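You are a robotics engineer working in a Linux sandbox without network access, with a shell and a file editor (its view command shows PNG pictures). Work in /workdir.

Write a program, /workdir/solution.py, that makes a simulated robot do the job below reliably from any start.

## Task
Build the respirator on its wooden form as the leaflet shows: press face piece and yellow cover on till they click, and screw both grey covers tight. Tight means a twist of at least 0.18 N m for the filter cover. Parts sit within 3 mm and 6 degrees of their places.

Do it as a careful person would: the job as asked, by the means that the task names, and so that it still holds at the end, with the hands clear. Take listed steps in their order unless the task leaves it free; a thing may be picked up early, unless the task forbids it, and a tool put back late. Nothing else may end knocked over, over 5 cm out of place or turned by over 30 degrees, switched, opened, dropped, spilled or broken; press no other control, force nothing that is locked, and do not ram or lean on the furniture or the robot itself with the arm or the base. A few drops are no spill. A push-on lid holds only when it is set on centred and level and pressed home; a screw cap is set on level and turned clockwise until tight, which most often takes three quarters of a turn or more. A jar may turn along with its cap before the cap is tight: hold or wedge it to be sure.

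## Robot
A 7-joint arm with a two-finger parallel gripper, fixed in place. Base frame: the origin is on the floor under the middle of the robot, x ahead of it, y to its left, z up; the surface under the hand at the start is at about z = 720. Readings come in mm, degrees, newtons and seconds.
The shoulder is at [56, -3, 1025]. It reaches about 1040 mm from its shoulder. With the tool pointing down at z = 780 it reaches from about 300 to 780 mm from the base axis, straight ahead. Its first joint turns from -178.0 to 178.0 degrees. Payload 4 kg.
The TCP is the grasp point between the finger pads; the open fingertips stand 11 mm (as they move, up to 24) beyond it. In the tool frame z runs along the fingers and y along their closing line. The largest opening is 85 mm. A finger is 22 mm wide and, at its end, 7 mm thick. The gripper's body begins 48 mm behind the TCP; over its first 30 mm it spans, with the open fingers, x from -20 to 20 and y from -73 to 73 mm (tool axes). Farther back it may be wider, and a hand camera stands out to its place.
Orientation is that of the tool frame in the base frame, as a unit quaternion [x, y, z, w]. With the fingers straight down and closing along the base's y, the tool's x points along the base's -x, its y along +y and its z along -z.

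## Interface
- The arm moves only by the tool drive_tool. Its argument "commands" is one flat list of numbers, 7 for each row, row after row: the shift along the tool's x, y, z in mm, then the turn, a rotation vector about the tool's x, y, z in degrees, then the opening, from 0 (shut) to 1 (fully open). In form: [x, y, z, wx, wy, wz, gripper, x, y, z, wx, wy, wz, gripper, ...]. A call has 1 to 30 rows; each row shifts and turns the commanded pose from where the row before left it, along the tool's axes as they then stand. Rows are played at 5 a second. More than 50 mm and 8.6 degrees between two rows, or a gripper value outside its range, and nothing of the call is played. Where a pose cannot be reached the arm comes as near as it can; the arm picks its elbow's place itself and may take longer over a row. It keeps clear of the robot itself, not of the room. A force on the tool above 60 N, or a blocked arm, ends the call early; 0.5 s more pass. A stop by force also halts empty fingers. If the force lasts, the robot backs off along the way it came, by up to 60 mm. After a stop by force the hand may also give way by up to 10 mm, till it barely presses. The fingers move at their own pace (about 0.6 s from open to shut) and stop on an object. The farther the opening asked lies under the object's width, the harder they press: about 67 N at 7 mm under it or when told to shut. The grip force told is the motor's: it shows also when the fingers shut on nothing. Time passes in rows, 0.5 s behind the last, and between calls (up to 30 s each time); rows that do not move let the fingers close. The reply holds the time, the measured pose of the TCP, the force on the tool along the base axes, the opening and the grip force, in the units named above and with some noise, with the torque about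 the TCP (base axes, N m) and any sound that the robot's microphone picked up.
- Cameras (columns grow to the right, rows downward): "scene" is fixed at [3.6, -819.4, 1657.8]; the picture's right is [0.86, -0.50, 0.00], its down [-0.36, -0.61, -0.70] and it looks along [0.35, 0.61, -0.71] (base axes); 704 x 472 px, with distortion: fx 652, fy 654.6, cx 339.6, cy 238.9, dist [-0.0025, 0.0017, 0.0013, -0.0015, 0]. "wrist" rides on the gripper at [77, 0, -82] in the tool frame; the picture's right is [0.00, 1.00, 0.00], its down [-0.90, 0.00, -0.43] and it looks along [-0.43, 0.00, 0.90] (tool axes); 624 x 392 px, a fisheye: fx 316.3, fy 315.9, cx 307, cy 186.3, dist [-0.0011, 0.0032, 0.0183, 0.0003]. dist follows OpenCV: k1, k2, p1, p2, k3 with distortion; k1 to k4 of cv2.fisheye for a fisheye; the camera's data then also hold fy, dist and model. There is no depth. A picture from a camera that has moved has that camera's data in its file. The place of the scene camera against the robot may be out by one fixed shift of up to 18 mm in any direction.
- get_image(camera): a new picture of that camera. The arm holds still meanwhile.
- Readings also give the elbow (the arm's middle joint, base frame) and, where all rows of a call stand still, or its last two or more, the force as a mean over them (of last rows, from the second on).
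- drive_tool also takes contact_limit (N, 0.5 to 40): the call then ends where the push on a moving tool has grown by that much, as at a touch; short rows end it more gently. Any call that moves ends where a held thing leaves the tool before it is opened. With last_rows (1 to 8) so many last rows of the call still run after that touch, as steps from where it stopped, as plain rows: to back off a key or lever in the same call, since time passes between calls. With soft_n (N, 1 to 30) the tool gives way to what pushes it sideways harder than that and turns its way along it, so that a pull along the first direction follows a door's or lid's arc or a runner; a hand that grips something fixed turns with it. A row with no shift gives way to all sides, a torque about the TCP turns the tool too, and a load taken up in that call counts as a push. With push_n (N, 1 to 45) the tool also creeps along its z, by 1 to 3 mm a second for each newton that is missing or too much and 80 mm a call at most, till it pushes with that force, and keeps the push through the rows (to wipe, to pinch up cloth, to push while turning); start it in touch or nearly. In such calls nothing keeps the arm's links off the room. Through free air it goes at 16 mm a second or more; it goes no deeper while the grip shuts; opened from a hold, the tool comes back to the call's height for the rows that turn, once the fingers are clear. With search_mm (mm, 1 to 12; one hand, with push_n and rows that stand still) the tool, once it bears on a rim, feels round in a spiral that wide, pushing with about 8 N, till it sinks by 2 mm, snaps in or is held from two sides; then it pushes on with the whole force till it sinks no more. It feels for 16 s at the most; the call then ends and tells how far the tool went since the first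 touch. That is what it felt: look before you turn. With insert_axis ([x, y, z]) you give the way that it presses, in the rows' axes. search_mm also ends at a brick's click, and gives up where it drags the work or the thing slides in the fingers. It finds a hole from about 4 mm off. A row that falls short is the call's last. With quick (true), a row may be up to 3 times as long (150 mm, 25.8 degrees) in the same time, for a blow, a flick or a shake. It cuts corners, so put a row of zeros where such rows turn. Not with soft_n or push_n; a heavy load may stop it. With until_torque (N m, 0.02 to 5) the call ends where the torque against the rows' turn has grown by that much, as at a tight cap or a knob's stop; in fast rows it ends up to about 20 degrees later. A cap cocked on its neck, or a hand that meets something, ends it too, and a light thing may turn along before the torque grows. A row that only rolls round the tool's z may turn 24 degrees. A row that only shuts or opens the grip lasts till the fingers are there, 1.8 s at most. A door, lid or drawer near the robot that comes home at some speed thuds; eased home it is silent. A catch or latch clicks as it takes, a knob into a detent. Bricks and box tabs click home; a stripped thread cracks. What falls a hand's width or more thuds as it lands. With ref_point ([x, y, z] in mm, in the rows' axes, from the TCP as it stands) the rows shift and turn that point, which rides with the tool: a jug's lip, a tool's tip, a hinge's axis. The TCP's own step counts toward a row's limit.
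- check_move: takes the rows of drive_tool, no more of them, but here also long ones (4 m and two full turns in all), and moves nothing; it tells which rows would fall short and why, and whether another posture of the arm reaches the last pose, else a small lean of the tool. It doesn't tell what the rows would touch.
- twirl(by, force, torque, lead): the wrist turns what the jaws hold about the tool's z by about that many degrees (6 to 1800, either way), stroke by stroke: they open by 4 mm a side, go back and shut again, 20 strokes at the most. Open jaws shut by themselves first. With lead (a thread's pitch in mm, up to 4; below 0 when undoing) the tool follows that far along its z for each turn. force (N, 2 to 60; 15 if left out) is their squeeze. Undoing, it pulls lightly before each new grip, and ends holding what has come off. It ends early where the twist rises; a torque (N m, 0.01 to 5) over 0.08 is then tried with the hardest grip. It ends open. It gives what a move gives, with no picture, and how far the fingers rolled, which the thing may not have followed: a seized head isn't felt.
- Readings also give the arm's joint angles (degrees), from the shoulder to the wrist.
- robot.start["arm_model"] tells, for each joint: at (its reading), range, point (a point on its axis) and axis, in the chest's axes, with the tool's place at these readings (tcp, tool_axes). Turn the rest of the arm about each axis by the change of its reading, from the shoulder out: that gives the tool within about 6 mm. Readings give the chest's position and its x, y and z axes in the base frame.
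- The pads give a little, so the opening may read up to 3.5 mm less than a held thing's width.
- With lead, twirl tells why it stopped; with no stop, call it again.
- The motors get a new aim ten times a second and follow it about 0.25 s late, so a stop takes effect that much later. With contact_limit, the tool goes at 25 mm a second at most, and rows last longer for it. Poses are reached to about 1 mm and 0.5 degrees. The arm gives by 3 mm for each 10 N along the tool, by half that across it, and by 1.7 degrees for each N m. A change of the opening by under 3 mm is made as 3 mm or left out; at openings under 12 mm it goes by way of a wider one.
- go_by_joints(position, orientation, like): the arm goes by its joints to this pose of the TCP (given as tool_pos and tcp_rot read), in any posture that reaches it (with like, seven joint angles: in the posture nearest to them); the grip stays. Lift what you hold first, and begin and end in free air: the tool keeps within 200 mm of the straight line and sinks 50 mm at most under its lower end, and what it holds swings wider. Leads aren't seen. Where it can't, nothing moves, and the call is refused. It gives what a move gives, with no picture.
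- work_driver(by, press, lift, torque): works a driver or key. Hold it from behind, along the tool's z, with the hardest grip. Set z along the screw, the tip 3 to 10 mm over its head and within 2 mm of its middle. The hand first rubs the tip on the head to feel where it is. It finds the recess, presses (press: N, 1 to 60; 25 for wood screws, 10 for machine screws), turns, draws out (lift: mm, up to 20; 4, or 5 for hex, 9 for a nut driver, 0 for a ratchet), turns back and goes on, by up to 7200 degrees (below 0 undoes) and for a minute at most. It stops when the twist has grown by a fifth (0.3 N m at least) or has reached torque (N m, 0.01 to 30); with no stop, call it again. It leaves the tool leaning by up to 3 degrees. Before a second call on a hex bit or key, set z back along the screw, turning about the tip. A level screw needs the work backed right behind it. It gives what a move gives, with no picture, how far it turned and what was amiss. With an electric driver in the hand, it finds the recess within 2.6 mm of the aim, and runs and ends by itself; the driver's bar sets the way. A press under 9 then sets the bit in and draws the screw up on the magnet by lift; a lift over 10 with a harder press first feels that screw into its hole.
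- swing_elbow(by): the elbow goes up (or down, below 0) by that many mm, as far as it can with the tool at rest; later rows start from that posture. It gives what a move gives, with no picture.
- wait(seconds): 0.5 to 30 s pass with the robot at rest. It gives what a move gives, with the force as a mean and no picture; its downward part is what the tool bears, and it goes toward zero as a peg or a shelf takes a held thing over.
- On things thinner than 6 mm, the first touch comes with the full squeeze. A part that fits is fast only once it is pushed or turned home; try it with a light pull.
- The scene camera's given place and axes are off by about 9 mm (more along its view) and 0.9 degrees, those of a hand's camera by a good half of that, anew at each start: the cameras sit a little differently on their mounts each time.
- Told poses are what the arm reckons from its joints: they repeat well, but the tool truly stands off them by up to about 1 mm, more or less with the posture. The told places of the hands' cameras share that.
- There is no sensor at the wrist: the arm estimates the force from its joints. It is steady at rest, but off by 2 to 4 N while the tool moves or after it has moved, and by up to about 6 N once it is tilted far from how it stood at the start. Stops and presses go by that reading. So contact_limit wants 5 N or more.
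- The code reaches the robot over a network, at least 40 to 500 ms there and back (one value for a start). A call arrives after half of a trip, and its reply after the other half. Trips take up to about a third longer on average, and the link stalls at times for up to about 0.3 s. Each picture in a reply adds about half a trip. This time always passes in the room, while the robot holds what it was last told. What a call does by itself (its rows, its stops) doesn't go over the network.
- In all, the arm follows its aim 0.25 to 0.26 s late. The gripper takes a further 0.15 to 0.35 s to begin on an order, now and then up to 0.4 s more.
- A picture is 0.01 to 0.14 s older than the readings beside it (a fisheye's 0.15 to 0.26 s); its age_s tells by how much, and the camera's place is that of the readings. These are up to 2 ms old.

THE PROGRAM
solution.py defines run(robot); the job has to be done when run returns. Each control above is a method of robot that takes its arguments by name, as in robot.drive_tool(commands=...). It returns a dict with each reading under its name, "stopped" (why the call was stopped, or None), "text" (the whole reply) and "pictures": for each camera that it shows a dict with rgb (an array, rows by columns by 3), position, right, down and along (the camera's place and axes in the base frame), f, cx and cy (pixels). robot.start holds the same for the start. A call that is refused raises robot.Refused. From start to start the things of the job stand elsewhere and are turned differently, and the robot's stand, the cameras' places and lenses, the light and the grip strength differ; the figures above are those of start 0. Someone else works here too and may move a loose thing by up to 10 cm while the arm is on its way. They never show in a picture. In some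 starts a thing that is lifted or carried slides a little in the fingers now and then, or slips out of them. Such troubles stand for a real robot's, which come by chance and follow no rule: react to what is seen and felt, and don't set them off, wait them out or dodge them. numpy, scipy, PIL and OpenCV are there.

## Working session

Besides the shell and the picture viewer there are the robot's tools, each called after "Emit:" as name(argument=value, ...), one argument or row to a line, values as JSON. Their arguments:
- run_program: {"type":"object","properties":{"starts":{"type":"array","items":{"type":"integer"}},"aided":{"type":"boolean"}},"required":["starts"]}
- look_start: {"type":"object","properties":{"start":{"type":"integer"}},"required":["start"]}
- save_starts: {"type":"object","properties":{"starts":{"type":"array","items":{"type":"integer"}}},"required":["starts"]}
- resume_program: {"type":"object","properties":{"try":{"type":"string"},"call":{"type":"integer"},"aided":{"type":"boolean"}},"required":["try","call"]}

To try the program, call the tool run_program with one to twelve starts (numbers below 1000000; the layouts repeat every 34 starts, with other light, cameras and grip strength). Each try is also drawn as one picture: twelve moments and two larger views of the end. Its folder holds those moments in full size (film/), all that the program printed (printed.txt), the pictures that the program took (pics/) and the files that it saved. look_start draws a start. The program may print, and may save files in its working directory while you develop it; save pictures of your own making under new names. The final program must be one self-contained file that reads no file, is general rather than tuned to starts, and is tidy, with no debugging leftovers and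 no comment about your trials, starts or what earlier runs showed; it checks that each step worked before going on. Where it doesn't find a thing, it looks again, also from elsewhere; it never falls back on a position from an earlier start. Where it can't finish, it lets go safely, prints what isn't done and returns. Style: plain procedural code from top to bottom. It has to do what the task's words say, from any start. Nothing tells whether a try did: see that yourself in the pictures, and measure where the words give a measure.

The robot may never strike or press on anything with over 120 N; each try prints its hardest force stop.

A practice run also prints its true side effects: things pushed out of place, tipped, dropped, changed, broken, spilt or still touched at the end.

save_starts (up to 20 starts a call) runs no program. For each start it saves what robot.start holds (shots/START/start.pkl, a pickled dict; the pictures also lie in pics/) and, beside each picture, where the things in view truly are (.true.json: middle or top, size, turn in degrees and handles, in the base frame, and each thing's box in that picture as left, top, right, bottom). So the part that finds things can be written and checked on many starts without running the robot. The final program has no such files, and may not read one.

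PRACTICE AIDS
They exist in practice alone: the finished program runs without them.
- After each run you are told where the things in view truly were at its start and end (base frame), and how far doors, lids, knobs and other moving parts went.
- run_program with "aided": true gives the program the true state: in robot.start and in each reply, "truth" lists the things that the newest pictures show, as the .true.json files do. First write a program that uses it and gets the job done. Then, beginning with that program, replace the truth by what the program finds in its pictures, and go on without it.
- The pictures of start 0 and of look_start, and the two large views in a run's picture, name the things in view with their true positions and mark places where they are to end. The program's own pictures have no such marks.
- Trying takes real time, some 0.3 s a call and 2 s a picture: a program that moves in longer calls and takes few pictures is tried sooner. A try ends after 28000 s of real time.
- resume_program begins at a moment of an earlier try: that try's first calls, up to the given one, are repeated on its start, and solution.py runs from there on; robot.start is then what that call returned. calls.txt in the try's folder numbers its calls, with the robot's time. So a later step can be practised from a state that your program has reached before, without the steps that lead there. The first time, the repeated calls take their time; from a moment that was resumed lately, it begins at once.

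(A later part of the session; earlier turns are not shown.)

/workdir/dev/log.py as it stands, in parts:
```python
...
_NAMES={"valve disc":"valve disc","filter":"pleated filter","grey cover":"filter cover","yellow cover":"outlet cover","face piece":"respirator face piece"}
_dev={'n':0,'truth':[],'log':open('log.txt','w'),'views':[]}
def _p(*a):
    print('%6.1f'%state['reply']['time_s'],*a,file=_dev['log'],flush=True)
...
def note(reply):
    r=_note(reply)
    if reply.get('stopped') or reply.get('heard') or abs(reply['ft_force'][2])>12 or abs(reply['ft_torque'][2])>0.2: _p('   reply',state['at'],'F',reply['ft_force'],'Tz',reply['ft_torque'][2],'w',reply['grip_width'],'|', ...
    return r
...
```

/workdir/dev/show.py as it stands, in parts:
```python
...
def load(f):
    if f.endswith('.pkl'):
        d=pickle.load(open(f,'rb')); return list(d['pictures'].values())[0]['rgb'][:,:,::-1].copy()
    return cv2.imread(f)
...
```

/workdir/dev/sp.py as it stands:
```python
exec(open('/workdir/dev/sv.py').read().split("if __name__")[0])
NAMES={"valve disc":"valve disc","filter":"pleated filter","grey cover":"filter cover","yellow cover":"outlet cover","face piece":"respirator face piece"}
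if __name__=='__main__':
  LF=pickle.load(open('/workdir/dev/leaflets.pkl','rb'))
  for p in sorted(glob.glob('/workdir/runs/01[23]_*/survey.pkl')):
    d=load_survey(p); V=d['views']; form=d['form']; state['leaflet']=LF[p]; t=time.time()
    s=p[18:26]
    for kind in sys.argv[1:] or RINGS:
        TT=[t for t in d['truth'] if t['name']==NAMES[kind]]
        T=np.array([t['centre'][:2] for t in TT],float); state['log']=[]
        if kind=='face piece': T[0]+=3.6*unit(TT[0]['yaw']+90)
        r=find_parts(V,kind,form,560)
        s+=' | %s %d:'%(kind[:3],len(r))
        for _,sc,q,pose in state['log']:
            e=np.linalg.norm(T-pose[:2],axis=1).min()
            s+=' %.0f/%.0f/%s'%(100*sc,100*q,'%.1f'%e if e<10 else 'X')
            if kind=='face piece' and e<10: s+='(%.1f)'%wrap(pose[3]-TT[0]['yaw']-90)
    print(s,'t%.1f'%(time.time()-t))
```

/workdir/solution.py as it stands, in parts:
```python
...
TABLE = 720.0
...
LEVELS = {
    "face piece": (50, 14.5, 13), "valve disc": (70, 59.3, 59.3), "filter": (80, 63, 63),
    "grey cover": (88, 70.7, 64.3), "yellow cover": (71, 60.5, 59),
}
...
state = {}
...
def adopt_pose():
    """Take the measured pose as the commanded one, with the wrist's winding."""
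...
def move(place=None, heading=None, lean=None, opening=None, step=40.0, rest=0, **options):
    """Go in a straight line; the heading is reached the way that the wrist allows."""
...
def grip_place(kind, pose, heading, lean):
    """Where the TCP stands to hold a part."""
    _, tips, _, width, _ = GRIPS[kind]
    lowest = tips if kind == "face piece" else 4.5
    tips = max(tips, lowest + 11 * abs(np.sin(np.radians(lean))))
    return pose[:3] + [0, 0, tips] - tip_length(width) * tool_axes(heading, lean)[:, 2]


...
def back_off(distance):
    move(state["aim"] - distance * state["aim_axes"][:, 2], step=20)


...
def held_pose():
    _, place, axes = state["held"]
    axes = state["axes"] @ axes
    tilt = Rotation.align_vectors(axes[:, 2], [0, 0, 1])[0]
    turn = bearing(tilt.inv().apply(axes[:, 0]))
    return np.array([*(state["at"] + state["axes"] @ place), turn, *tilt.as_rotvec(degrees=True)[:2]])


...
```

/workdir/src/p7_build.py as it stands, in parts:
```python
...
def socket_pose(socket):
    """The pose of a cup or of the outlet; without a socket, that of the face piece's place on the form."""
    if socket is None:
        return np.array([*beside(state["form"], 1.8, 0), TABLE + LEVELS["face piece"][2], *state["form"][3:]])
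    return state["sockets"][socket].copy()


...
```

```bash
cd /workdir; cat src/p6_take.py src/p7_build.py; cat dev/log.py dev/build.sh
```

```text
# ---------------------------------------------------------------- taking parts

def hand_balls(opening):
    """Balls that cover the hand: x, y, z in the tool frame, and radius."""
    tip, inner = tip_length(opening), opening / 2
    balls = [(0, 0, z, 46) for z in (-125, -165, -205, -250, -300)]
    balls += [(80, 0, -97, 26), (-45, 0, -110, 28), (0, 0, -76, 26)]
    for side in (-1, 1):
        balls += [(x, side * (inner + 3.5), tip - depth, 4.5) for x in (-7, 0, 7) for depth in (4, 13)]
        balls += [(0, side * (inner + 8), tip - 30, 13), (0, side * (inner + 13), tip - 52, 19),
                  (0, side * (inner / 2 + 32), -68, 21), (62, side * 24, -162, 27)]
    return np.array(balls)


def clearance(place, axes, opening, columns):
    """The least gap between the hand and the leaflet or some upright columns (x, y, top, radius)."""
    balls = hand_balls(opening)
    points = place + balls[:, :3] @ axes.T
    depth, aside, height = by_leaflet(points)
    off_face = np.maximum(-depth * np.cos(np.radians(LEAFLET_LEAN)), height - LEAFLET_TALL)
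    flat = np.linalg.norm(points[:, None, :2] - columns[:, :2], axis=-1) - columns[:, 3]
    gaps = np.hypot(flat.clip(0), (points[:, 2:] - columns[:, 2]).clip(0)).min(axis=1)
    return (np.minimum(gaps, np.hypot(off_face.clip(0), aside.clip(0))) - balls[:, 3]).min()


def obstacles(view, kind, pose):
    """Columns for the form with what is built on it, and for all that a picture shows around a part."""
    form = state["form"]
    columns = [(*beside(form, ahead, 0), TABLE + FORM_TOP, radius) for ahead, radius in ((-20, 40), (25, 30))]
    if state["face"] is not None:
        columns.append((*form[:2], TABLE + 55, 76))
        columns += [(*socket_pose(socket)[:2], TABLE + 88, 30) for socket in range(3)]
    if view is not None:
        grid = plan_grid(pose, 100, 4, TABLE + 10)
        plans, _ = colour_plans([view], ["bright", "ribbed"], grid)
        own = 90 if kind == "face piece" else RINGS[kind][0][2] + 11
        taken = (plans["bright"] + plans["ribbed"] > 0.5) & (np.linalg.norm(grid[..., :2] - pose[:2], axis=-1) > own)
        columns += [(x, y, TABLE + (BOARD_THICK if on_board([x, y], 8) else 36), 2) for x, y, _ in grid[taken]]
    return np.array(columns)


def on_board(place, margin=0.0):
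    form = state["form"]
    return max(abs((place[:2] - form[:2]) @ unit(form[3] + turn)) for turn in (0, 90)) < BOARD_HALF + margin


def grip_place(kind, pose, heading, lean):
    """Where the TCP stands to hold a part."""
    _, tips, _, width, _ = GRIPS[kind]
    lowest = tips if kind == "face piece" else 4.5
    tips = max(tips, lowest + 11 * abs(np.sin(np.radians(lean))))
    return pose[:3] + [0, 0, tips] - tip_length(width) * tool_axes(heading, lean)[:, 2]


def plan_grip(kind, pose, columns):
    """The heading and lean at which the hand reaches a part with the most room around it."""
    turns = [180] if kind == "face piece" else range(-150, 151, 10)
    best = (-np.inf, None, None)
    for turn in turns:
        heading = turn + (pose[3] if kind == "face piece" else outward(pose))
        for lean in (0, -6, 6, -12, 12, -18, 18, -24, -30, -36):
            place, axes = grip_place(kind, pose, heading, lean), tool_axes(heading, lean)
            cost = 0.025 * abs(wrap(heading - outward(pose))) + 5 * (lean != 0) + 0.15 * abs(lean)
            if 14 - cost > best[0] and reachable(place, axes) and reachable(place - 70 * axes[:, 2], axes):
                gap = min(clearance(place - back * axes[:, 2], axes, GRIPS[kind][0], columns) for back in (0, 25))
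                best = max(best, (min(gap, 14) + 3 * min(gap - 4, 0) - cost, heading, lean))
    if best[1] is None:
        raise Unfinished(f"the {kind} is out of reach")
    return best[1:]


def travel(place, heading, lean, **options):
    """Go to a pose; near the leaflet, first draw back to where the hand is free to turn."""
    def drawn_back(point):
        depth = by_leaflet(point + [0, 0, 80])[0]
        return point - max(depth + 135, 0) * np.array([*unit(state["leaflet"][3]), 0])

    turning = abs(wrap(heading - state["heading"])) > 15 or np.linalg.norm(place - state["aim"]) > 40
    if turning and np.linalg.norm(drawn_back(state["aim"]) - state["aim"]) > 3:
        move(drawn_back(state["aim"]), **options)
    if turning and np.linalg.norm(drawn_back(place) - place) > 3:
        move(drawn_back(place), heading, lean, **options)
    return move(place, heading, lean, rest=1, **options)


def back_off(distance):
    move(state["aim"] - distance * state["aim_axes"][:, 2], step=20)


def approach(kind, pose):
    """Come over a part until two pictures in a row show it at the same place; give that pose."""
    view, opening = None, GRIPS[kind][0]
    for _ in range(8):
        heading, lean = plan_grip(kind, pose, obstacles(view, kind, pose))
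        place, down = grip_place(kind, pose, heading, lean), tool_axes(heading, lean)[:, 2]
        if np.linalg.norm(place[:2] - state["aim"][:2]) > 40 and state["aim"][2] < TABLE + 125:
            rise(TABLE + 125)
        if np.linalg.norm(place[:2] - state["aim"][:2]) > 40:
            travel(np.array([*(place - 70 * down)[:2], max(TABLE + 125, place[2] + 70)]), heading, lean, opening=opening)
        travel(place - 70 * down, heading, lean, opening=opening)
        if view is not None:
            move(place - 30 * down, rest=1)
        view, earlier = look(), view
        found = find_parts([view], kind, pose, 150)
        if not found:
            raise Setback(f"the {kind} is not where it was seen")
        pose, before = min(found, key=lambda each: np.linalg.norm(each[:2] - pose[:2])), pose
        if np.linalg.norm(pose[:2] - before[:2]) < 3 and abs(wrap(pose[3] - before[3])) < 3:
            if earlier is not None:
                return pose
        elif np.linalg.norm(pose[:2] - before[:2]) > 12 or earlier is not None:
            view = None
            back_off(40)
    raise Setback(f"the {kind} does not come to rest")


def grip(kind, pose):
    """Go down around a part, shut the fingers and note how it is held."""
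    _, _, shut, width, _ = GRIPS[kind]
    heading = pose[3] + 180 if kind == "face piece" else state["heading"]
    place = grip_place(kind, pose, heading, state["lean"])
    move(place - 28 * tool_axes(heading, state["lean"])[:, 2], heading)
    if move(place, step=4, contact_limit=9)["stopped"]:
        raise Setback(f"the fingers met something on the way down to the {kind}")
    reply = move(opening=shut, rest=4)
    if abs(reply["grip_width"] - width) > 2.5:
        raise Setback(f"the fingers did not shut on the {kind}")
    hold(kind, pose)


def hold(kind, pose):
    state["held"] = (kind, (pose[:3] - state["at"]) @ state["axes"], state["axes"].T @ pose_axes(pose))


def held_pose():
    _, place, axes = state["held"]
    axes = state["axes"] @ axes
    tilt = Rotation.align_vectors(axes[:, 2], [0, 0, 1])[0]
    turn = bearing(tilt.inv().apply(axes[:, 0]))
    return np.array([*(state["at"] + state["axes"] @ place), turn, *tilt.as_rotvec(degrees=True)[:2]])


def check_hold(view):
    """See how the part sits in the fingers now; give how far it has moved in them."""
    kind, before = state["held"][0], held_pose()
    x, y, z = state["axes"].T
    tilt = np.array([0, 0, 0, 0, *y[:2]])
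    freedom = [[*(4 * x), 0, 0, 0], [*(0.8 * y), 0, 0, 0]]
    if kind == "valve disc":
        before[3] = bearing(x)
        pose, quality = fit([view], "squeezed valve", before, freedom, reach=14)
    else:
        freedom += [[*(3 * z), 0, 0, 0], 4 * tilt] + (kind == "face piece") * [[0, 0, 0, 1.5, 0, 0]]
        pose, quality = fit([view], kind, before, freedom, reach=5)
        if quality < 0.62:
            tries = [fit([view], kind, before + angle * tilt, freedom, reach=28) for angle in range(-16, 17, 4)]
            pose, quality = max(tries + [(pose, quality)], key=lambda each: each[1])
    if quality < 0.4:
        return np.inf
    hold(kind, pose)
    return np.linalg.norm(pose[:3] - before[:3])


def carry(foot, turn=None, step=30.0, **options):
    """Bring the foot of the held part to a place, upright."""
    kind, place, axes = state["held"]
    lean = np.degrees(np.arctan2(-axes[0, 2], -axes[2, 2]))
    lean *= abs(lean) > 1
    heading = state["heading"]
    if turn is not None:
        heading = turn + (wrap(heading - held_pose()[3]) if kind == "face piece" else 180)
    target = np.array(foot, float) - tool_axes(heading, lean) @ place
    if turn is None:
        reply = move(target, heading, lean, step=step, **options)
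    else:
        reply = travel(target, heading, lean, step=step)
    if abs(reply["grip_width"] - GRIPS[kind][3]) > 3:
        raise Setback(f"the {kind} slipped out of the fingers")
    return reply


def release():
    """Open the fingers and draw them off the part."""
    kind = state.pop("held")[0]
    move(opening=GRIPS[kind][4], rest=3)
    back_off(35)


def set_down():
    """Put the held part on a free spot well within reach; give its pose there."""
    kind, pose = state["held"][0], held_pose()
    room, needed = state["room"], 100 if kind == "face piece" else 62
    cost = np.linalg.norm(room[:, :2] - pose[:2], axis=1) + 30 * (needed - room[:, 2]).clip(0)
    place = room[cost.argmin(), :2]
    carry([*pose[:2], max(pose[2], TABLE + (100 if crosses_form(pose, place) else 45))])
    carry([*place, held_pose()[2]], outward(place) - (wrap(state["heading"] - pose[3]) if kind == "face piece" else 180))
    carry([*place, TABLE - 5], step=4, contact_limit=6)
    pose = held_pose()
    release()
    return np.array([*pose[:2], TABLE, pose[3], 0, 0])


def crosses_form(start, end):
    return any(on_board(point, 45) for point in np.linspace(start[:2], end[:2], 30))


# ---------------------------------------------------------------- building

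def socket_pose(socket):
    """The pose of a cup or of the outlet; without a socket, that of the face piece's place on the form."""
    if socket is None:
        return np.array([*beside(state["form"], 1.8, 0), TABLE + LEVELS["face piece"][2], *state["form"][3:]])
    return state["sockets"][socket].copy()


def note_sockets(face, sockets):
    for socket in sockets:
        place = beside(face, *SOCKETS[socket][1:])
        state["sockets"][socket] = np.array([*place, TABLE + LEVELS["face piece"][2], face[3], 0, 0])


def look_over(pose, back, height):
    """A picture of a place on the form, with the camera on the side of the nose."""
    if state["aim"][2] < TABLE + height - 10:
        rise(TABLE + height)
    move([*(pose[:2] - back * unit(state["form"][3])), TABLE + height], state["form"][3] + 180, 0, 85, rest=1)
    return look()


def bring_over(kind, socket):
    """Carry the held part low over the table, then up and over its place."""
    target, pose, turn = socket_pose(socket), held_pose(), state["form"][3]
    high = TABLE + (62 if kind == "face piece" else 102)
    away = pose[:2] - state["form"][:2]
    gate = 175 if kind == "face piece" else 150
    if np.linalg.norm(away) > gate + 20:
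        carry([*pose[:2], TABLE + 45], step=15)
        carry([*(state["form"][:2] + gate * unit(bearing(away))), TABLE + 45], turn)
    carry([*held_pose()[:2], high], step=15)
    carry([*target[:2], high], turn)


def lower(kind, socket):
    """Let the held part down on its place; tell how far it stays above the height of a part set on."""
    target, (clear, set_on, _) = socket_pose(socket), LEVELS[kind]
    if not carry([*target[:2], TABLE + clear], step=5, contact_limit=7)["stopped"]:
        carry([*target[:2], TABLE + set_on - 4], step=2, contact_limit=7)
    if held_pose()[2] > TABLE + set_on + 1.9:
        move(rest=4, push_n=9, search_mm=5)
    return held_pose()[2] - TABLE - set_on


def press():
    """Press the held part down, harder each time, until it clicks."""
    for force in (22, 33, 45):
        if any("snap" in sound or "click" in sound for sound in state["heard"]):
            break
        move(rest=10, push_n=force)
    move(state["aim"] + [0, 0, 1])
    return any("snap" in sound or "click" in sound for sound in state["heard"])


def screw(socket):
    """Turn a cover that stands on its cup until it is tight; give the twist that it holds."""
    pose = socket_pose(socket)
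    pose[2] = TABLE + LEVELS["grey cover"][1]
    move(grip_place("grey cover", pose, 0, 0) + [0, 0, 0], lean=0, step=5, contact_limit=9)
    rolled = 0
    while rolled < 1500:
        reply = note(state["robot"].twirl(by=900, force=25, torque=0.3, lead=3))
        rolled += abs(reply["fingers rolled"])
        adopt_pose()
        if reply["stopped"]:
            break
    move(opening=0, rest=4)
    twist = 0
    for _ in range(12):
        move(heading=state["heading"] - 2, rest=2)
        twist = state["reply"]["ft_torque"][2]
        if twist > 0.4:
            break
    move(opening=74, rest=3)
    back_off(35)
    return twist


def inspect(kind, socket):
    """The pose of a part at its place, from two pictures, and whether it is home there."""
    target = socket_pose(socket)
    if kind == "face piece":
        views = [look_over(beside(target, 0, left), 25, 135) for left in (CUP_APART, -CUP_APART)]
        freedom = np.diag([3, 3, 2, 2, 2, 2])
    else:
        views = [look_over(target, back, 122) for back in (0, 55)]
        freedom = np.diag([3, 3, 2, 0, 4, 4])[[0, 1, 2, 4, 5]]
    target[2] = TABLE + LEVELS[kind][2]
    pose, quality = fit(views, "seated valve" if kind == "valve disc" else kind, target, freedom, reach=10)
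    offset = pose - target
    home = quality > 0.4 and np.linalg.norm(offset[:2]) < 2 and abs(offset[2]) < 2 and np.linalg.norm(offset[3:]) < 4
    return pose, home


def go_home():
    """Rise over the form and take the plain posture."""
    place = np.array([*beside(state["form"], -40, 0), TABLE + 200])
    if state["aim"][2] < TABLE + 160:
        rise(TABLE + 160)
    travel(place, outward(place), 0)
    unwind(place)


def next_part(kind):
    """The pose of the nearest loose part of a kind; look the table over again if none is known."""
    for sweep in range(4):
        poses = state["parts"].get(kind)
        if poses:
            poses.sort(key=lambda pose: -np.linalg.norm(pose[:2] - state["form"][:2]))
            return poses.pop()
        rise(TABLE + 300)
        survey(sweep)
    raise Unfinished(f"no {kind} was found")


def look_for(kind, place):
    """Look for a part that has got away near a place, at whatever height it has come to lie."""
    heading = outward(place)
    rise(TABLE + 220)
    views = [look_from(place[:2] - 40 * unit(heading) + aside * unit(heading + 90), TABLE + 230, heading)
             for aside in (-70, 0, 70)]
    known = [pose for pose in state["parts"][kind] if np.linalg.norm(pose[:2] - place[:2]) > 200]
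    found = find_parts(views, kind, place, 200)
    state["parts"][kind] = known + found
    return found


def take(kind):
    """Pick a part up with the hand upright; one that needs a leaning hand is first brought nearer."""
    pose = next_part(kind)
    for _ in range(4):
        state["last"] = pose
        grip(kind, approach(kind, pose))
        if abs(state["lean"]) < 1:
            return
        pose = set_down()
    raise Setback(f"the {kind} could not be taken with the hand upright")


def put_on(kind, socket):
    """Take a part, put it on its place and make it fast there."""
    take(kind)
    bring_over(kind, socket)
    view = look()
    moved = check_hold(view)
    if kind == "valve disc":
        face, quality = fit([view], "face piece", state["face"], on_table(True), reach=5)
        if quality > 0.5:
            note_sockets(face, [socket])
    state["heard"].clear()
    lower(kind, socket)
    if kind in ("face piece", "yellow cover"):
        press()
    if kind == "grey cover":
        state.pop("held")
        move(opening=74, rest=3)
        screw(socket)
    else:
        release()
    pose, home = inspect(kind, socket)
    if kind == "face piece":
        state["face"] = np.array([*pose[:2], TABLE + LEVELS[kind][2], pose[3], 0, 0])
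        note_sockets(state["face"], range(3))


def build(kind, socket):
    for _ in range(6):
        go_home()
        try:
            return put_on(kind, socket)
        except Setback as trouble:
            print(f"Trying again: {trouble}.")
            place = held_pose() if state.pop("held", None) and False else state["at"]
            move(opening=GRIPS[kind][0], rest=2)
            back_off(50)
            look_for(kind, place)
    raise Unfinished(f"the {kind} could not be put on")


def run(robot):
    state.clear()
    state.update(robot=robot, heard=[], mount=np.zeros(6), leaflet=None, face=None, sockets={}, parts={})
    note(robot.start)
    measure_arm(robot.start)
    adopt_pose()
    state["form"] = calibrate(find_form(robot.start))
    survey(0)
    steps = [("face piece", None), ("valve disc", 0), ("valve disc", 1), ("valve disc", 2),
             ("filter", 0), ("filter", 1), ("grey cover", 0), ("grey cover", 1), ("yellow cover", 2)]
    for kind, socket in steps:
        build(kind, socket)
    go_home()


# ======== dev logging
import pickle, traceback
np.set_printoptions(precision=1,suppress=True,linewidth=220)
_NAMES={"valve disc":"valve disc","filter":"pleated filter","grey cover":"filter cover","yellow cover":"outlet cover","face piece":"respirator face piece"}
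_dev={'n':0,'truth':[],'log':open('log.txt','w'),'views':[]}
def _p(*a):
    print('%6.1f'%state['reply']['time_s'],*a,file=_dev['log'],flush=True)
def _fmt(x):
    if isinstance(x,dict): return '{}'
    if isinstance(x,(float,np.floating)): return '%.2f'%x
    if isinstance(x,(list,tuple)): return '['+','.join(_fmt(y) for y in x[:6])+']'
    if isinstance(x,np.ndarray) and x.size>6: return 'arr'
    return str(x)
def _wrap(name):
    f=globals()[name]
    def g(*a,**k):
        try: r=f(*a,**k)
        except Exception as e:
            _p(name,_fmt(a),'RAISES',repr(e)); raise
        if name=='fit': _p('   fit',a[1],'view',[v.get('n') for v in a[0]],'d',np.round(r[0]-a[2],1),'q %.2f'%r[1]) if len(a[0])<4 and not _dev.get('quiet') else None
        else: _p(name,_fmt(a),'->',_fmt(r))
        return r
    globals()[name]=g
for _n in 'calibrate find_leaflet plan_grip approach grip check_hold set_down lower press screw inspect next_part fit build survey look_for'.split():
    if _n in globals(): _wrap(_n)
_survey=survey
def survey(*a):
    _dev['quiet']=True
    try: return _survey(*a)
    finally: _dev['quiet']=False; _p('parts',{k:len(v) for k,v in state['parts'].items()})
_fp=find_parts
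def find_parts(views,kind,*a):
    q=_dev.get('quiet'); _dev['quiet']=True
    try: r=_fp(views,kind,*a)
    finally: _dev['quiet']=q
    if not q: _p('   found',kind,[v['n'] for v in views],*[p[[0,1,3]] for p in r],'truth',[t['centre'][:2] for t in _dev['truth'] if t['name']==_NAMES[kind] and np.linalg.norm(np.array(t['centre'][:2])-a[0][:2])<150])
    return r
_note=note
def note(reply):
    r=_note(reply)
    if reply.get('stopped') or reply.get('heard') or abs(reply['ft_force'][2])>12 or abs(reply['ft_torque'][2])>0.2: _p('   reply',state['at'],'F',reply['ft_force'],'Tz',reply['ft_torque'][2],'w',reply['grip_width'],'|',(reply.get('stopped') or '').split(';')[0][8:],'|',reply.get('heard'),[l for l in reply['text'].splitlines() if l.startswith(('fingers','search','went','since'))])
    return r
def look(camera='wrist'):
    r=state['robot'].get_image(camera=camera); v=make_view(r['pictures'][camera]); v['n']=_dev['n']; _dev['n']+=1
    _dev['truth']=r.get('truth',[])
    pickle.dump(dict(pic=r['pictures'][camera],hand=v['hand'],truth=_dev['truth'],st={k:state.get(k) for k in('mount','form','face','leaflet','held','sockets')}),open('v%03d.pkl'%v['n'],'wb'))
    if 'held' in state and _dev['truth']:
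        hp=held_pose(); T=[t for t in _dev['truth'] if t['name']==_NAMES[state['held'][0]]]
        if T:
            t=min(T,key=lambda t:np.linalg.norm(np.array(t['centre'])-hp[:3])); _p('   held truth',t['centre'],t['tilt'],t['foot_top_z'],'believed',hp)
    return v
_run=run
def run(robot):
    try: _run(robot)
    except Exception: traceback.print_exc()
    print('mount',state['mount'],'form',state['form'][[0,1,3]],'face',state['face'] if state['face'] is None else state['face'][[0,1,3]])
#!/bin/bash
cd /workdir; cat src/p*.py "$@" > solution.py
```

View /workdir/start0/pics/000_scene.png

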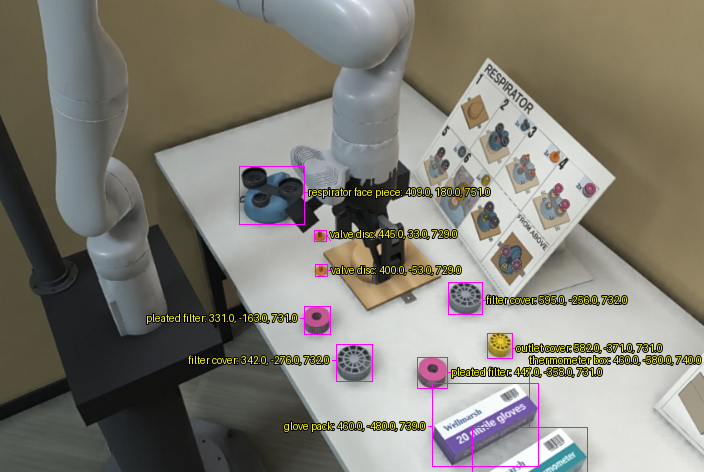

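```bash
cd /workdir; ls runs runs/016_start0 | head -80; cat dev/ov.py; grep -E "reply|lower|press|screw|inspect|check_hold" runs/016_start0/log.txt | cut -c1-220
```

```text
runs:
002_start1
003_start9
004_start9
005_start9
006_start9
007_start9
008_start9
009_start9
010_start9
011_start9
012_start1
012_start14
012_start2
012_start9
013_start0
013_start10
013_start11
013_start13
013_start15
013_start16
013_start18
013_start3
013_start4
013_start7
014_start0
015_start0
016_start0

runs/016_start0:
calls.txt
film
film.png
log.txt
pics
printed.txt
solution.py
v000.pkl
v001.pkl
v002.pkl
v003.pkl
v004.pkl
v005.pkl
v006.pkl
v007.pkl
v008.pkl
v009.pkl
v010.pkl
v011.pkl
v012.pkl
v013.pkl
v014.pkl
v015.pkl
v016.pkl
v017.pkl
v018.pkl
v019.pkl
v020.pkl
v021.pkl
v022.pkl
v023.pkl
v024.pkl
v025.pkl
v026.pkl
v027.pkl
v028.pkl
v029.pkl
v030.pkl
v031.pkl
v032.pkl
v033.pkl
v034.pkl
v035.pkl
v036.pkl
v037.pkl
v038.pkl
v039.pkl
v040.pkl
v041.pkl
v042.pkl
exec(open('/workdir/dev/sp.py').read().split("if __name__=='__main__':\n  LF")[0])
def old_view(f,w=85):
    d=pickle.load(open(f,'rb'))
    state['at']=np.array(d['p']); state['axes']=np.array(d['R']); state['reply']={'grip_width':w}
    return make_view(d['pictures']['wrist'])
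def overlay(v,items,scale=3,crop=None,gain=1.0):
    im=(np.clip(v['rgb']*gain,0,1)**0.7*255).astype(np.uint8)[:,:,::-1]
    im=cv2.resize(im,None,fx=scale,fy=scale,interpolation=cv2.INTER_CUBIC); allp=[]
    for kind,pose in items:
        e=find_edges(v,kind,pose,0.5,1.25); m=misfit(e,pose)
        px=project(v,pose[:3]+e['points']@pose_axes(pose).T); allp.append(px)
        for p,w,mm,s in zip(px,e['weight'],m,e['seen']):
            c=(0,255,0) if w>0.3 and abs(mm)<0.9 else (0,0,255) if s else (255,0,0)
            cv2.circle(im,tuple(np.rint((p+0.5)*scale-0.5).astype(int).tolist()),1,c,-1)
    if crop is None:
        a=np.concatenate(allp); crop=[*np.maximum(a.min(0)-25,0),*(a.max(0)+25)]
    c=(np.array(crop)*scale).astype(int)
    return im[c[1]:c[3],c[0]:c[2]]
def V(run,n):
    d=pickle.load(open(glob.glob(f'/workdir/runs/{run}/v{n:03d}.pkl')[0],'rb'))
    state.update({k:v for k,v in d['st'].items() if v is not None}); state['face']=d['st']['face']
    state['at'],state['axes'],w=d['hand']; state['reply']={'grip_width':w}
    v=make_view(d['pic']); v['truth']=d['truth']; v['n']=n; return v
  65.3    reply [412.8 181.3 794.7] F [-1.2, 0.7, 0.7] Tz 0.21 w 42.9 |  | None []
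  71.5 check_hold [{}] -> 0.85
  72.9    reply [ 511.6 -100.5  845.1] F [-0.4, 0.9, -0.2] Tz 0.22 w 43.7 |  | None []
  77.8    reply [ 512.6 -100.4  808.9] F [-1.9, 1.2, 0.5] Tz 0.12 w 43.7 | in row 20: the force on the tool changed by as much as was asked | None []
  77.8 lower [face piece,None] -> -0.61
  80.6    reply [ 512.8 -100.6  808.7] F [-6.4, 1.8, 21.4] Tz 0.11 w 43.7 |  | None []
  83.4    reply [ 512.9 -100.7  808.6] F [-9.7, 2.5, 33.2] Tz 0.11 w 43.7 |  | None []
  86.2    reply [ 512.4 -100.7  807.7] F [-13.2, 3.3, 44.2] Tz 0.14 w 43.7 |  | snap []
  87.0    reply [ 512.4 -100.7  807.7] F [-12.7, 3.0, 42.9] Tz 0.24 w 43.7 |  | None []
  87.0 press [] -> True
  94.2 inspect [face piece,None] -> [[ 513.3 -101.2  733.7  360.    -0.3    0.1],True]
 111.9 check_hold [{}] -> 0.30
 116.4    reply [513.2 -57.1 814.8] F [-2.2, 0.9, -1.5] Tz 0.12 w 6.2 | in row 8: the force on the tool changed by as much as was asked | None []
 116.4 lower [valve disc,0] -> 1.80
 122.1 inspect [valve disc,0] -> [[513.4 -56.8 780.6 359.3   1.6   1.7],True]
 139.4 check_hold [{}] -> 0.49
 143.9    reply [ 513.3 -145.   814.9] F [-0.7, 0.4, 0.3] Tz 0.29 w 6.2 | in row 8: the force on the tool changed by as much as was asked | None []
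 143.9 lower [valve disc,1] -> 1.80
 145.8    reply [ 513.3 -145.   815. ] F [-0.4, 0.4, 0.4] Tz 0.29 w 17.9 |  | None []
 146.8    reply [ 513.2 -144.1  850.3] F [-1.8, 0.6, -1.2] Tz 0.22 w 17.9 |  | None []
 149.7 inspect [valve disc,1] -> [[ 513.7 -145.   781.4  360.1    0.7    1.8],False]
 169.8 check_hold [{}] -> 0.04
 172.1    reply [ 460.7 -100.6  822.6] F [-1.6, 0.9, 0.1] Tz 0.26 w 6.2 |  | None []
 173.9    reply [ 461.1 -100.9  818.1] F [-0.6, 0.8, 0.1] Tz 0.27 w 6.2 | in row 6: the force on the tool changed by as much as was asked | None []
 181.5    reply [ 458.7 -101.9  812.3] F [-1.7, 1.2, -0.3] Tz 0.14 w 6.2 | in row 5: it sank and bears again, or is held from two sides | None []
 181.5 lower [valve disc,2] -> -0.29
 187.1 inspect [valve disc,2] -> [[ 460.7 -101.4  780.5  359.9    0.4    1. ],True]
 190.3    reply [ 471.1 -100.6  919.8] F [-1.2, 1.5, -0.6] Tz 0.26 w 84.6 |  | None []
 206.8 check_hold [{}] -> 1.86
 211.4    reply [512.2 -56.9 818.2] F [0.4, 1.7, 0.1] Tz 0.18 w 47.6 | in row 11: the force on the tool changed by as much as was asked | None []
 211.4 lower [filter,0] -> 1.69
 217.1 inspect [filter,0] -> [[511.7 -57.  783.  359.3  -0.1   1. ],True]
 225.0    reply [ 446.3 -358.5  825. ] F [-1.1, 1.2, -0.8] Tz 0.21 w 66.3 |  | None []
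 237.5 check_hold [{}] -> 2.20
 242.1    reply [ 512.4 -144.1  817.6] F [-2.1, 1.3, 1.6] Tz 0.26 w 47.2 | in row 11: the force on the tool changed by as much as was asked | None []
 242.1 lower [filter,1] -> 1.70
 243.9    reply [ 512.4 -144.1  817.6] F [-1.6, 1.5, 0.7] Tz 0.27 w 58.5 |  | None []
 247.2 inspect [filter,1] -> [[ 512.4 -144.4  783.7  360.1   -0.6    0.7],True]
 254.7    reply [ 595.3 -255.9  814.9] F [-1.0, 0.9, -0.4] Tz 0.25 w 76.4 |  | None []
 267.4 check_hold [{}] -> 1.60
 272.0    reply [512.4 -56.5 815.3] F [-2.0, 1.5, -1.0] Tz 0.12 w 59.3 | in row 11: the force on the tool changed by as much as was asked | None []
 272.0 lower [grey cover,0] -> 1.19
 333.8    reply [513.  -56.3 810.6] F [-1.5, 1.3, -0.5] Tz 0.14 w 72.9 | t at the wrist rose to the torque asked for | None ['fingers rolled: 721.0']
 337.3    reply [513.1 -56.5 810.8] F [-0.1, 2.0, 1.4] Tz 0.94 w 58.9 |  | None []
 340.1 screw [0] -> 0.94
 345.6 inspect [grey cover,0] -> [[513.8 -56.9 785.2 359.3  -0.   -0.6],True]
 365.8 check_hold [{}] -> 1.78
 370.0    reply [ 512.1 -144.7  815.3] F [-0.9, 0.8, 0.4] Tz 0.09 w 58.9 | in row 10: the force on the tool changed by as much as was asked | None []
 370.0 lower [grey cover,1] -> 1.13
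 432.2    reply [ 512.1 -144.8  810.7] F [-0.8, 0.7, -0.8] Tz 0.11 w 72.9 | t at the wrist rose to the torque asked for | None ['fingers rolled: 705.0']
 435.5    reply [ 511.6 -144.8  810.8] F [-0.7, -0.1, 1.2] Tz 0.9 w 59.3 |  | None []
 438.3 screw [1] -> 0.90
 442.5    reply [ 512.8 -144.1  842.6] F [-1.6, 1.4, -0.5] Tz 0.22 w 84.6 |  | None []
 443.8 inspect [grey cover,1] -> [[ 512.1 -145.1  784.8  360.1   -0.    -0.1],True]
 466.3 check_hold [{}] -> 5.14
 470.9    reply [ 461.1 -100.2  810.7] F [-1.5, 1.1, -0.3] Tz 0.02 w 37.8 | in row 6: the force on the tool changed by as much as was asked | None []
 479.4    reply [460.5 -99.4 805.4] F [-1.1, 1.6, 1.1] Tz 0.15 w 37.8 | in row 5: it sank and bears again, or is held from two sides | None []
 479.4 lower [yellow cover,2] -> 0.22
 482.2    reply [460.6 -99.4 803.9] F [-4.0, 1.1, 21.7] Tz 0.13 w 37.8 |  | snap []
 483.0    reply [460.7 -99.4 803.9] F [-3.3, 0.9, 19.9] Tz 0.16 w 37.8 |  | None []
 483.0 press [] -> True
 489.0 inspect [yellow cover,2] -> [[461.4 -99.9 780.3 359.9  -0.2  -0.5],True]
```

```bash
cd /workdir; awk '$1>150 && $1<190' runs/016_start0/log.txt | cut -c1-220; grep -n "" runs/016_start0/calls.txt | sed -n '168,186p' | cut -c1-150; python3 -c "
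import pickle
d=pickle.load(open('runs/016_start0/v060.pkl','rb'))
for t in d['truth']: print(t)
" ; ls runs/016_start0/*.pkl | wc -l
```

```text
 152.8 next_part [valve disc] -> [600.7  95.7 720.    0.    0.    0. ]
 152.8 plan_grip [valve disc,[600.7  95.7 720.    0.    0.    0. ],arr] -> [190.05,0]
 156.0    found valve disc [28] [599.8  96.    0. ] truth [[599.0, 97.0]]
 156.0 plan_grip [valve disc,[599.8  96.  720.    0.    0.    0. ],arr] -> [190.09,0]
 158.3    found valve disc [29] [599.7  95.9   0. ] truth [[599.0, 97.0]]
 158.3 approach [valve disc,[600.7  95.7 720.    0.    0.    0. ]] -> [599.7  95.9 720.    0.    0.    0. ]
 163.8 grip [valve disc,[599.7  95.9 720.    0.    0.    0. ]] -> None
 169.8    held truth [460.0, -100.0, 831.0] 0 [822.0, 840.0] believed [ 460.6 -100.9  822.1  -10.2   -0.1    0.1]
 169.8    fit squeezed valve view [30] d [ 0. -0. -0.  0.  0.  0.] q 0.84
 169.8 check_hold [{}] -> 0.04
 169.8    fit face piece view [30] d [-0.2  0.2  0.  -0.1  0.   0. ] q 0.78
 172.1    reply [ 460.7 -100.6  822.6] F [-1.6, 0.9, 0.1] Tz 0.26 w 6.2 |  | None []
 173.9    reply [ 461.1 -100.9  818.1] F [-0.6, 0.8, 0.1] Tz 0.27 w 6.2 | in row 6: the force on the tool changed by as much as was asked | None []
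 181.5    reply [ 458.7 -101.9  812.3] F [-1.7, 1.2, -0.3] Tz 0.14 w 6.2 | in row 5: it sank and bears again, or is held from two sides | None []
 181.5 lower [valve disc,2] -> -0.29
 187.1    fit seated valve view [31, 32] d [-0.4 -0.5  1.2  0.   0.4  1. ] q 0.78
 187.1 inspect [valve disc,2] -> [[ 460.7 -101.4  780.5  359.9    0.4    1. ],True]
 187.1 build [valve disc,2] -> None
168:168 235.9 s drive_tool
169:169 237.5 s drive_tool
170:170 237.6 s get_image
171:171 239.3 s drive_tool
172:172 242.1 s drive_tool
173:173 243.9 s drive_tool
174:174 244.9 s drive_tool
175:175 245.9 s drive_tool
176:176 246.0 s get_image
177:177 247.2 s drive_tool
178:178 247.3 s get_image
179:179 248.3 s drive_tool
180:180 249.5 s drive_tool
181:181 250.4 s go_by_joints
182:182 252.4 s drive_tool
183:183 253.4 s drive_tool
184:184 253.5 s get_image
185:185 254.7 s drive_tool
186:186 255.7 s drive_tool
58Traceback (most recent call last):
  File "<string>", line 3, in <module>
    d=pickle.load(open('runs/016_start0/v060.pkl','rb'))
                  ~~~~^^^^^^^^^^^^^^^^^^^^^^^^^^^^^^^^^
FileNotFoundError: [Errno 2] No such file or directory: 'runs/016_start0/v060.pkl'
```

```bash
cd /workdir; python3 -c "
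import pickle
for n in (26,27,31,32,57):
  d=pickle.load(open('runs/016_start0/v%03d.pkl'%n,'rb'))
  print(n)
  for t in d['truth']:
    if n==57 and t['name']=='filter cover': print(t)
    elif abs(t['centre'][0]-500)<70 and abs(t['centre'][1]+100)<70: print('  ',t['name'],t['centre'],t['tilt'],t['foot_top_z'])
"; grep -A3 "grip \[yellow" runs/016_start0/log.txt | cut -c1-200;  awk '$1>465 && $1<471' runs/016_start0/log.txt | cut -c1-200
```

```text
26
   valve disc [512.0, -57.0, 788.0] 0 [779.0, 797.0]
   valve disc [513.0, -144.0, 788.0] 0 [779.0, 797.0]
   respirator face piece [509.0, -100.0, 764.0] 0 [733.0, 795.0]
27
   valve disc [512.0, -57.0, 788.0] 0 [779.0, 797.0]
   valve disc [513.0, -144.0, 788.0] 0 [779.0, 797.0]
   respirator face piece [509.0, -100.0, 764.0] 0 [733.0, 795.0]
31
   valve disc [460.0, -101.0, 788.0] 0 [779.0, 797.0]
   valve disc [512.0, -57.0, 788.0] 0 [779.0, 797.0]
   valve disc [513.0, -144.0, 788.0] 0 [779.0, 797.0]
   respirator face piece [509.0, -100.0, 764.0] 0 [733.0, 795.0]
32
   valve disc [460.0, -101.0, 788.0] 0 [779.0, 797.0]
   valve disc [512.0, -57.0, 788.0] 0 [779.0, 797.0]
   valve disc [513.0, -144.0, 788.0] 0 [779.0, 797.0]
   respirator face piece [509.0, -100.0, 764.0] 0 [733.0, 795.0]
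57
   valve disc [460.0, -100.0, 788.0] 0 [779.0, 797.0]
   valve disc [513.0, -57.0, 788.0] 0 [779.0, 797.0]
   valve disc [512.0, -145.0, 788.0] 0 [779.0, 797.0]
   pleated filter [512.0, -56.0, 794.0] 0 [783.0, 805.0]
   pleated filter [511.0, -144.0, 794.0] 0 [783.0, 805.0]
   respirator face piece [509.0, -100.0, 764.0] 0 [733.0, 795.0]
{'name': 'filter cover', 'centre': [513.0, -56.0, 796.0], 'size': [59.0, 59.0, 24.0], 'yaw': 44.0, 'tilt': 0, 'foot_top_z': [784.0, 808.0]}
{'name': 'filter cover', 'centre': [511.0, -144.0, 796.0], 'size': [59.0, 59.0, 24.0], 'yaw': -128.0, 'tilt': 0, 'foot_top_z': [784.0, 808.0]}
   outlet cover [460.0, -99.0, 790.0] 0 [779.0, 801.0]
 447.6 plan_grip [yellow cover,[ 582.6 -370.6  720.     0.     0.     0. ],arr] -> [144.67,0]
 451.0    found yellow cover [53] [ 582.3 -371.8    0. ] truth [[582.0, -371.0]]
 451.0 plan_grip [yellow cover,[ 582.3 -371.8  720.     0.     0.     0. ],arr] -> [144.57,0]
 453.4    found yellow cover [54] [ 582.4 -371.9    0. ] truth [[582.0, -371.0]]
 453.4 approach [yellow cover,[ 582.6 -370.6  720.     0.     0.     0. ]] -> [ 582.4 -371.9  720.     0.     0.     0. ]
 459.9 grip [yellow cover,[ 582.4 -371.9  720.     0.     0.     0. ]] -> None
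 466.3    held truth [461.0, -101.0, 838.0] 0 [827.0, 848.0] believed [ 461.4 -100.9  822.    34.9   -0.1   -0.2]
 466.3    fit yellow cover view [55] d [-1.2 -0.6  1.2  0.   0.   0.5] q 0.52
 466.3    fit yellow cover view [55] d [ 2.6 -0.6 -1.4  0.   0.   0.6] q 0.51
 466.3    held truth [461.0, -101.0, 838.0] 0 [827.0, 848.0] believed [ 461.4 -100.9  822.    34.9   -0.1   -0.2]
 466.3    fit yellow cover view [55] d [-1.2 -0.6  1.2  0.   0.   0.5] q 0.52
 466.3    fit yellow cover view [55] d [ 2.6 -0.6 -1.4  0.   0.   0.6] q 0.51
 466.3    fit yellow cover view [55] d [-0.4 -0.3  5.3  0.  -0.  -4.6] q 0.55
 466.3    fit yellow cover view [55] d [ 0.8 -0.5  5.7  0.  -0.  -5.4] q 0.63
 466.3    fit yellow cover view [55] d [ 0.6 -0.1  5.   0.  -0.  -2.2] q 0.59
 466.3    fit yellow cover view [55] d [ 0.9 -0.7  5.   0.  -0.  -0.6] q 0.67
 466.3    fit yellow cover view [55] d [-0.5 -0.6  4.5  0.  -0.  -0.4] q 0.47
 466.3    fit yellow cover view [55] d [ 0.2 -0.6  5.   0.   0.   0.2] q 0.48
 466.3    fit yellow cover view [55] d [-0.1 -0.8 -1.   0.  -0.  -0.2] q 0.58
 466.3    fit yellow cover view [55] d [ 0.4 -0.8 -0.4  0.   0.   0.7] q 0.53
 466.3 check_hold [{}] -> 5.14
 470.9    reply [ 461.1 -100.2  810.7] F [-1.5, 1.1, -0.3] Tz 0.02 w 37.8 | in row 6: the force on the tool changed by as much as was asked | None []
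```

```bash
cd /workdir; python3 - <<'E'
import re
p='src/p7_build.py'; s=open(p).read()
s=s.replace("if held_pose()[2] > TABLE + set_on + 1.9:","if held_pose()[2] > TABLE + set_on + 3:")
a=s.index("def press():"); b=s.index("def inspect(")
s=s[:a]+'''def heard(*sounds):
    return any(sound in line for line in state["heard"] for sound in sounds)


def press():
    """Press the held part down, harder each time, until it clicks; then take the load off."""
    for force in (22, 33, 45):
        if not heard("snap", "click"):
            move(rest=10, push_n=force)
    for _ in range(8):
        if not heard("snap", "click") and state["reply"]["ft_force"][2] < 52:
            move(state["aim"] - [0, 0, 1], rest=2)
    move(rest=12, push_n=2)
    return heard("snap", "click")


def screw(socket):
    """Turn a cover that stands on its cup until it is tight; give the twist that it holds."""
    pose = socket_pose(socket)
    pose[2] = TABLE + LEVELS["grey cover"][1]
    move(grip_place("grey cover", pose, 0, 0), lean=0, step=5, contact_limit=9)
    rolled = 0
    while rolled < 1500:
        reply = note(state["robot"].twirl(by=900, force=25, torque=0.3, lead=3))
        rolled += abs(reply["fingers rolled"])
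        adopt_pose()
        if reply["stopped"]:
            break
    slack, twist = move(opening=0, rest=4)["ft_torque"][2], 0
    for _ in range(30):
        twist = move(heading=state["heading"] - 0.6, rest=2)["ft_torque"][2] - slack
        if twist > 0.4:
            break
    move(opening=74, rest=3)
    back_off(35)
    return twist


'''+s[b:]
s=s.replace("abs(offset[2]) < 2 and","abs(offset[2] - 0.7) < 2 and")
s=s.replace('''            place = held_pose() if state.pop("held", None) and False else state["at"]
''','''            state.pop("held", None)
            place = state["at"]
''')
open(p,'w').write(s)
p='dev/log.py'; s=open(p).read()
s=s.replace("_run=run\n","""_insp=inspect
def inspect(kind,socket):
    r=_insp(kind,socket); T=[t for t in _dev['truth'] if t['name']==_NAMES[kind]]
    if T:
        t=min(T,key=lambda t:np.linalg.norm(np.array(t['centre'])-r[0][:3])); _p('   placed truth',t['centre'],t['tilt'],t['foot_top_z'])
    return r
_run=run
""")
s=s.replace("abs(reply['ft_torque'][2])>0.2:","abs(reply['ft_torque'][2])>0.36:")
open(p,'w').write(s)
E
dev/build.sh dev/log.py; python3 -c "import ast;ast.parse(open('/workdir/solution.py').read())"
```

```text
(no output)
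```

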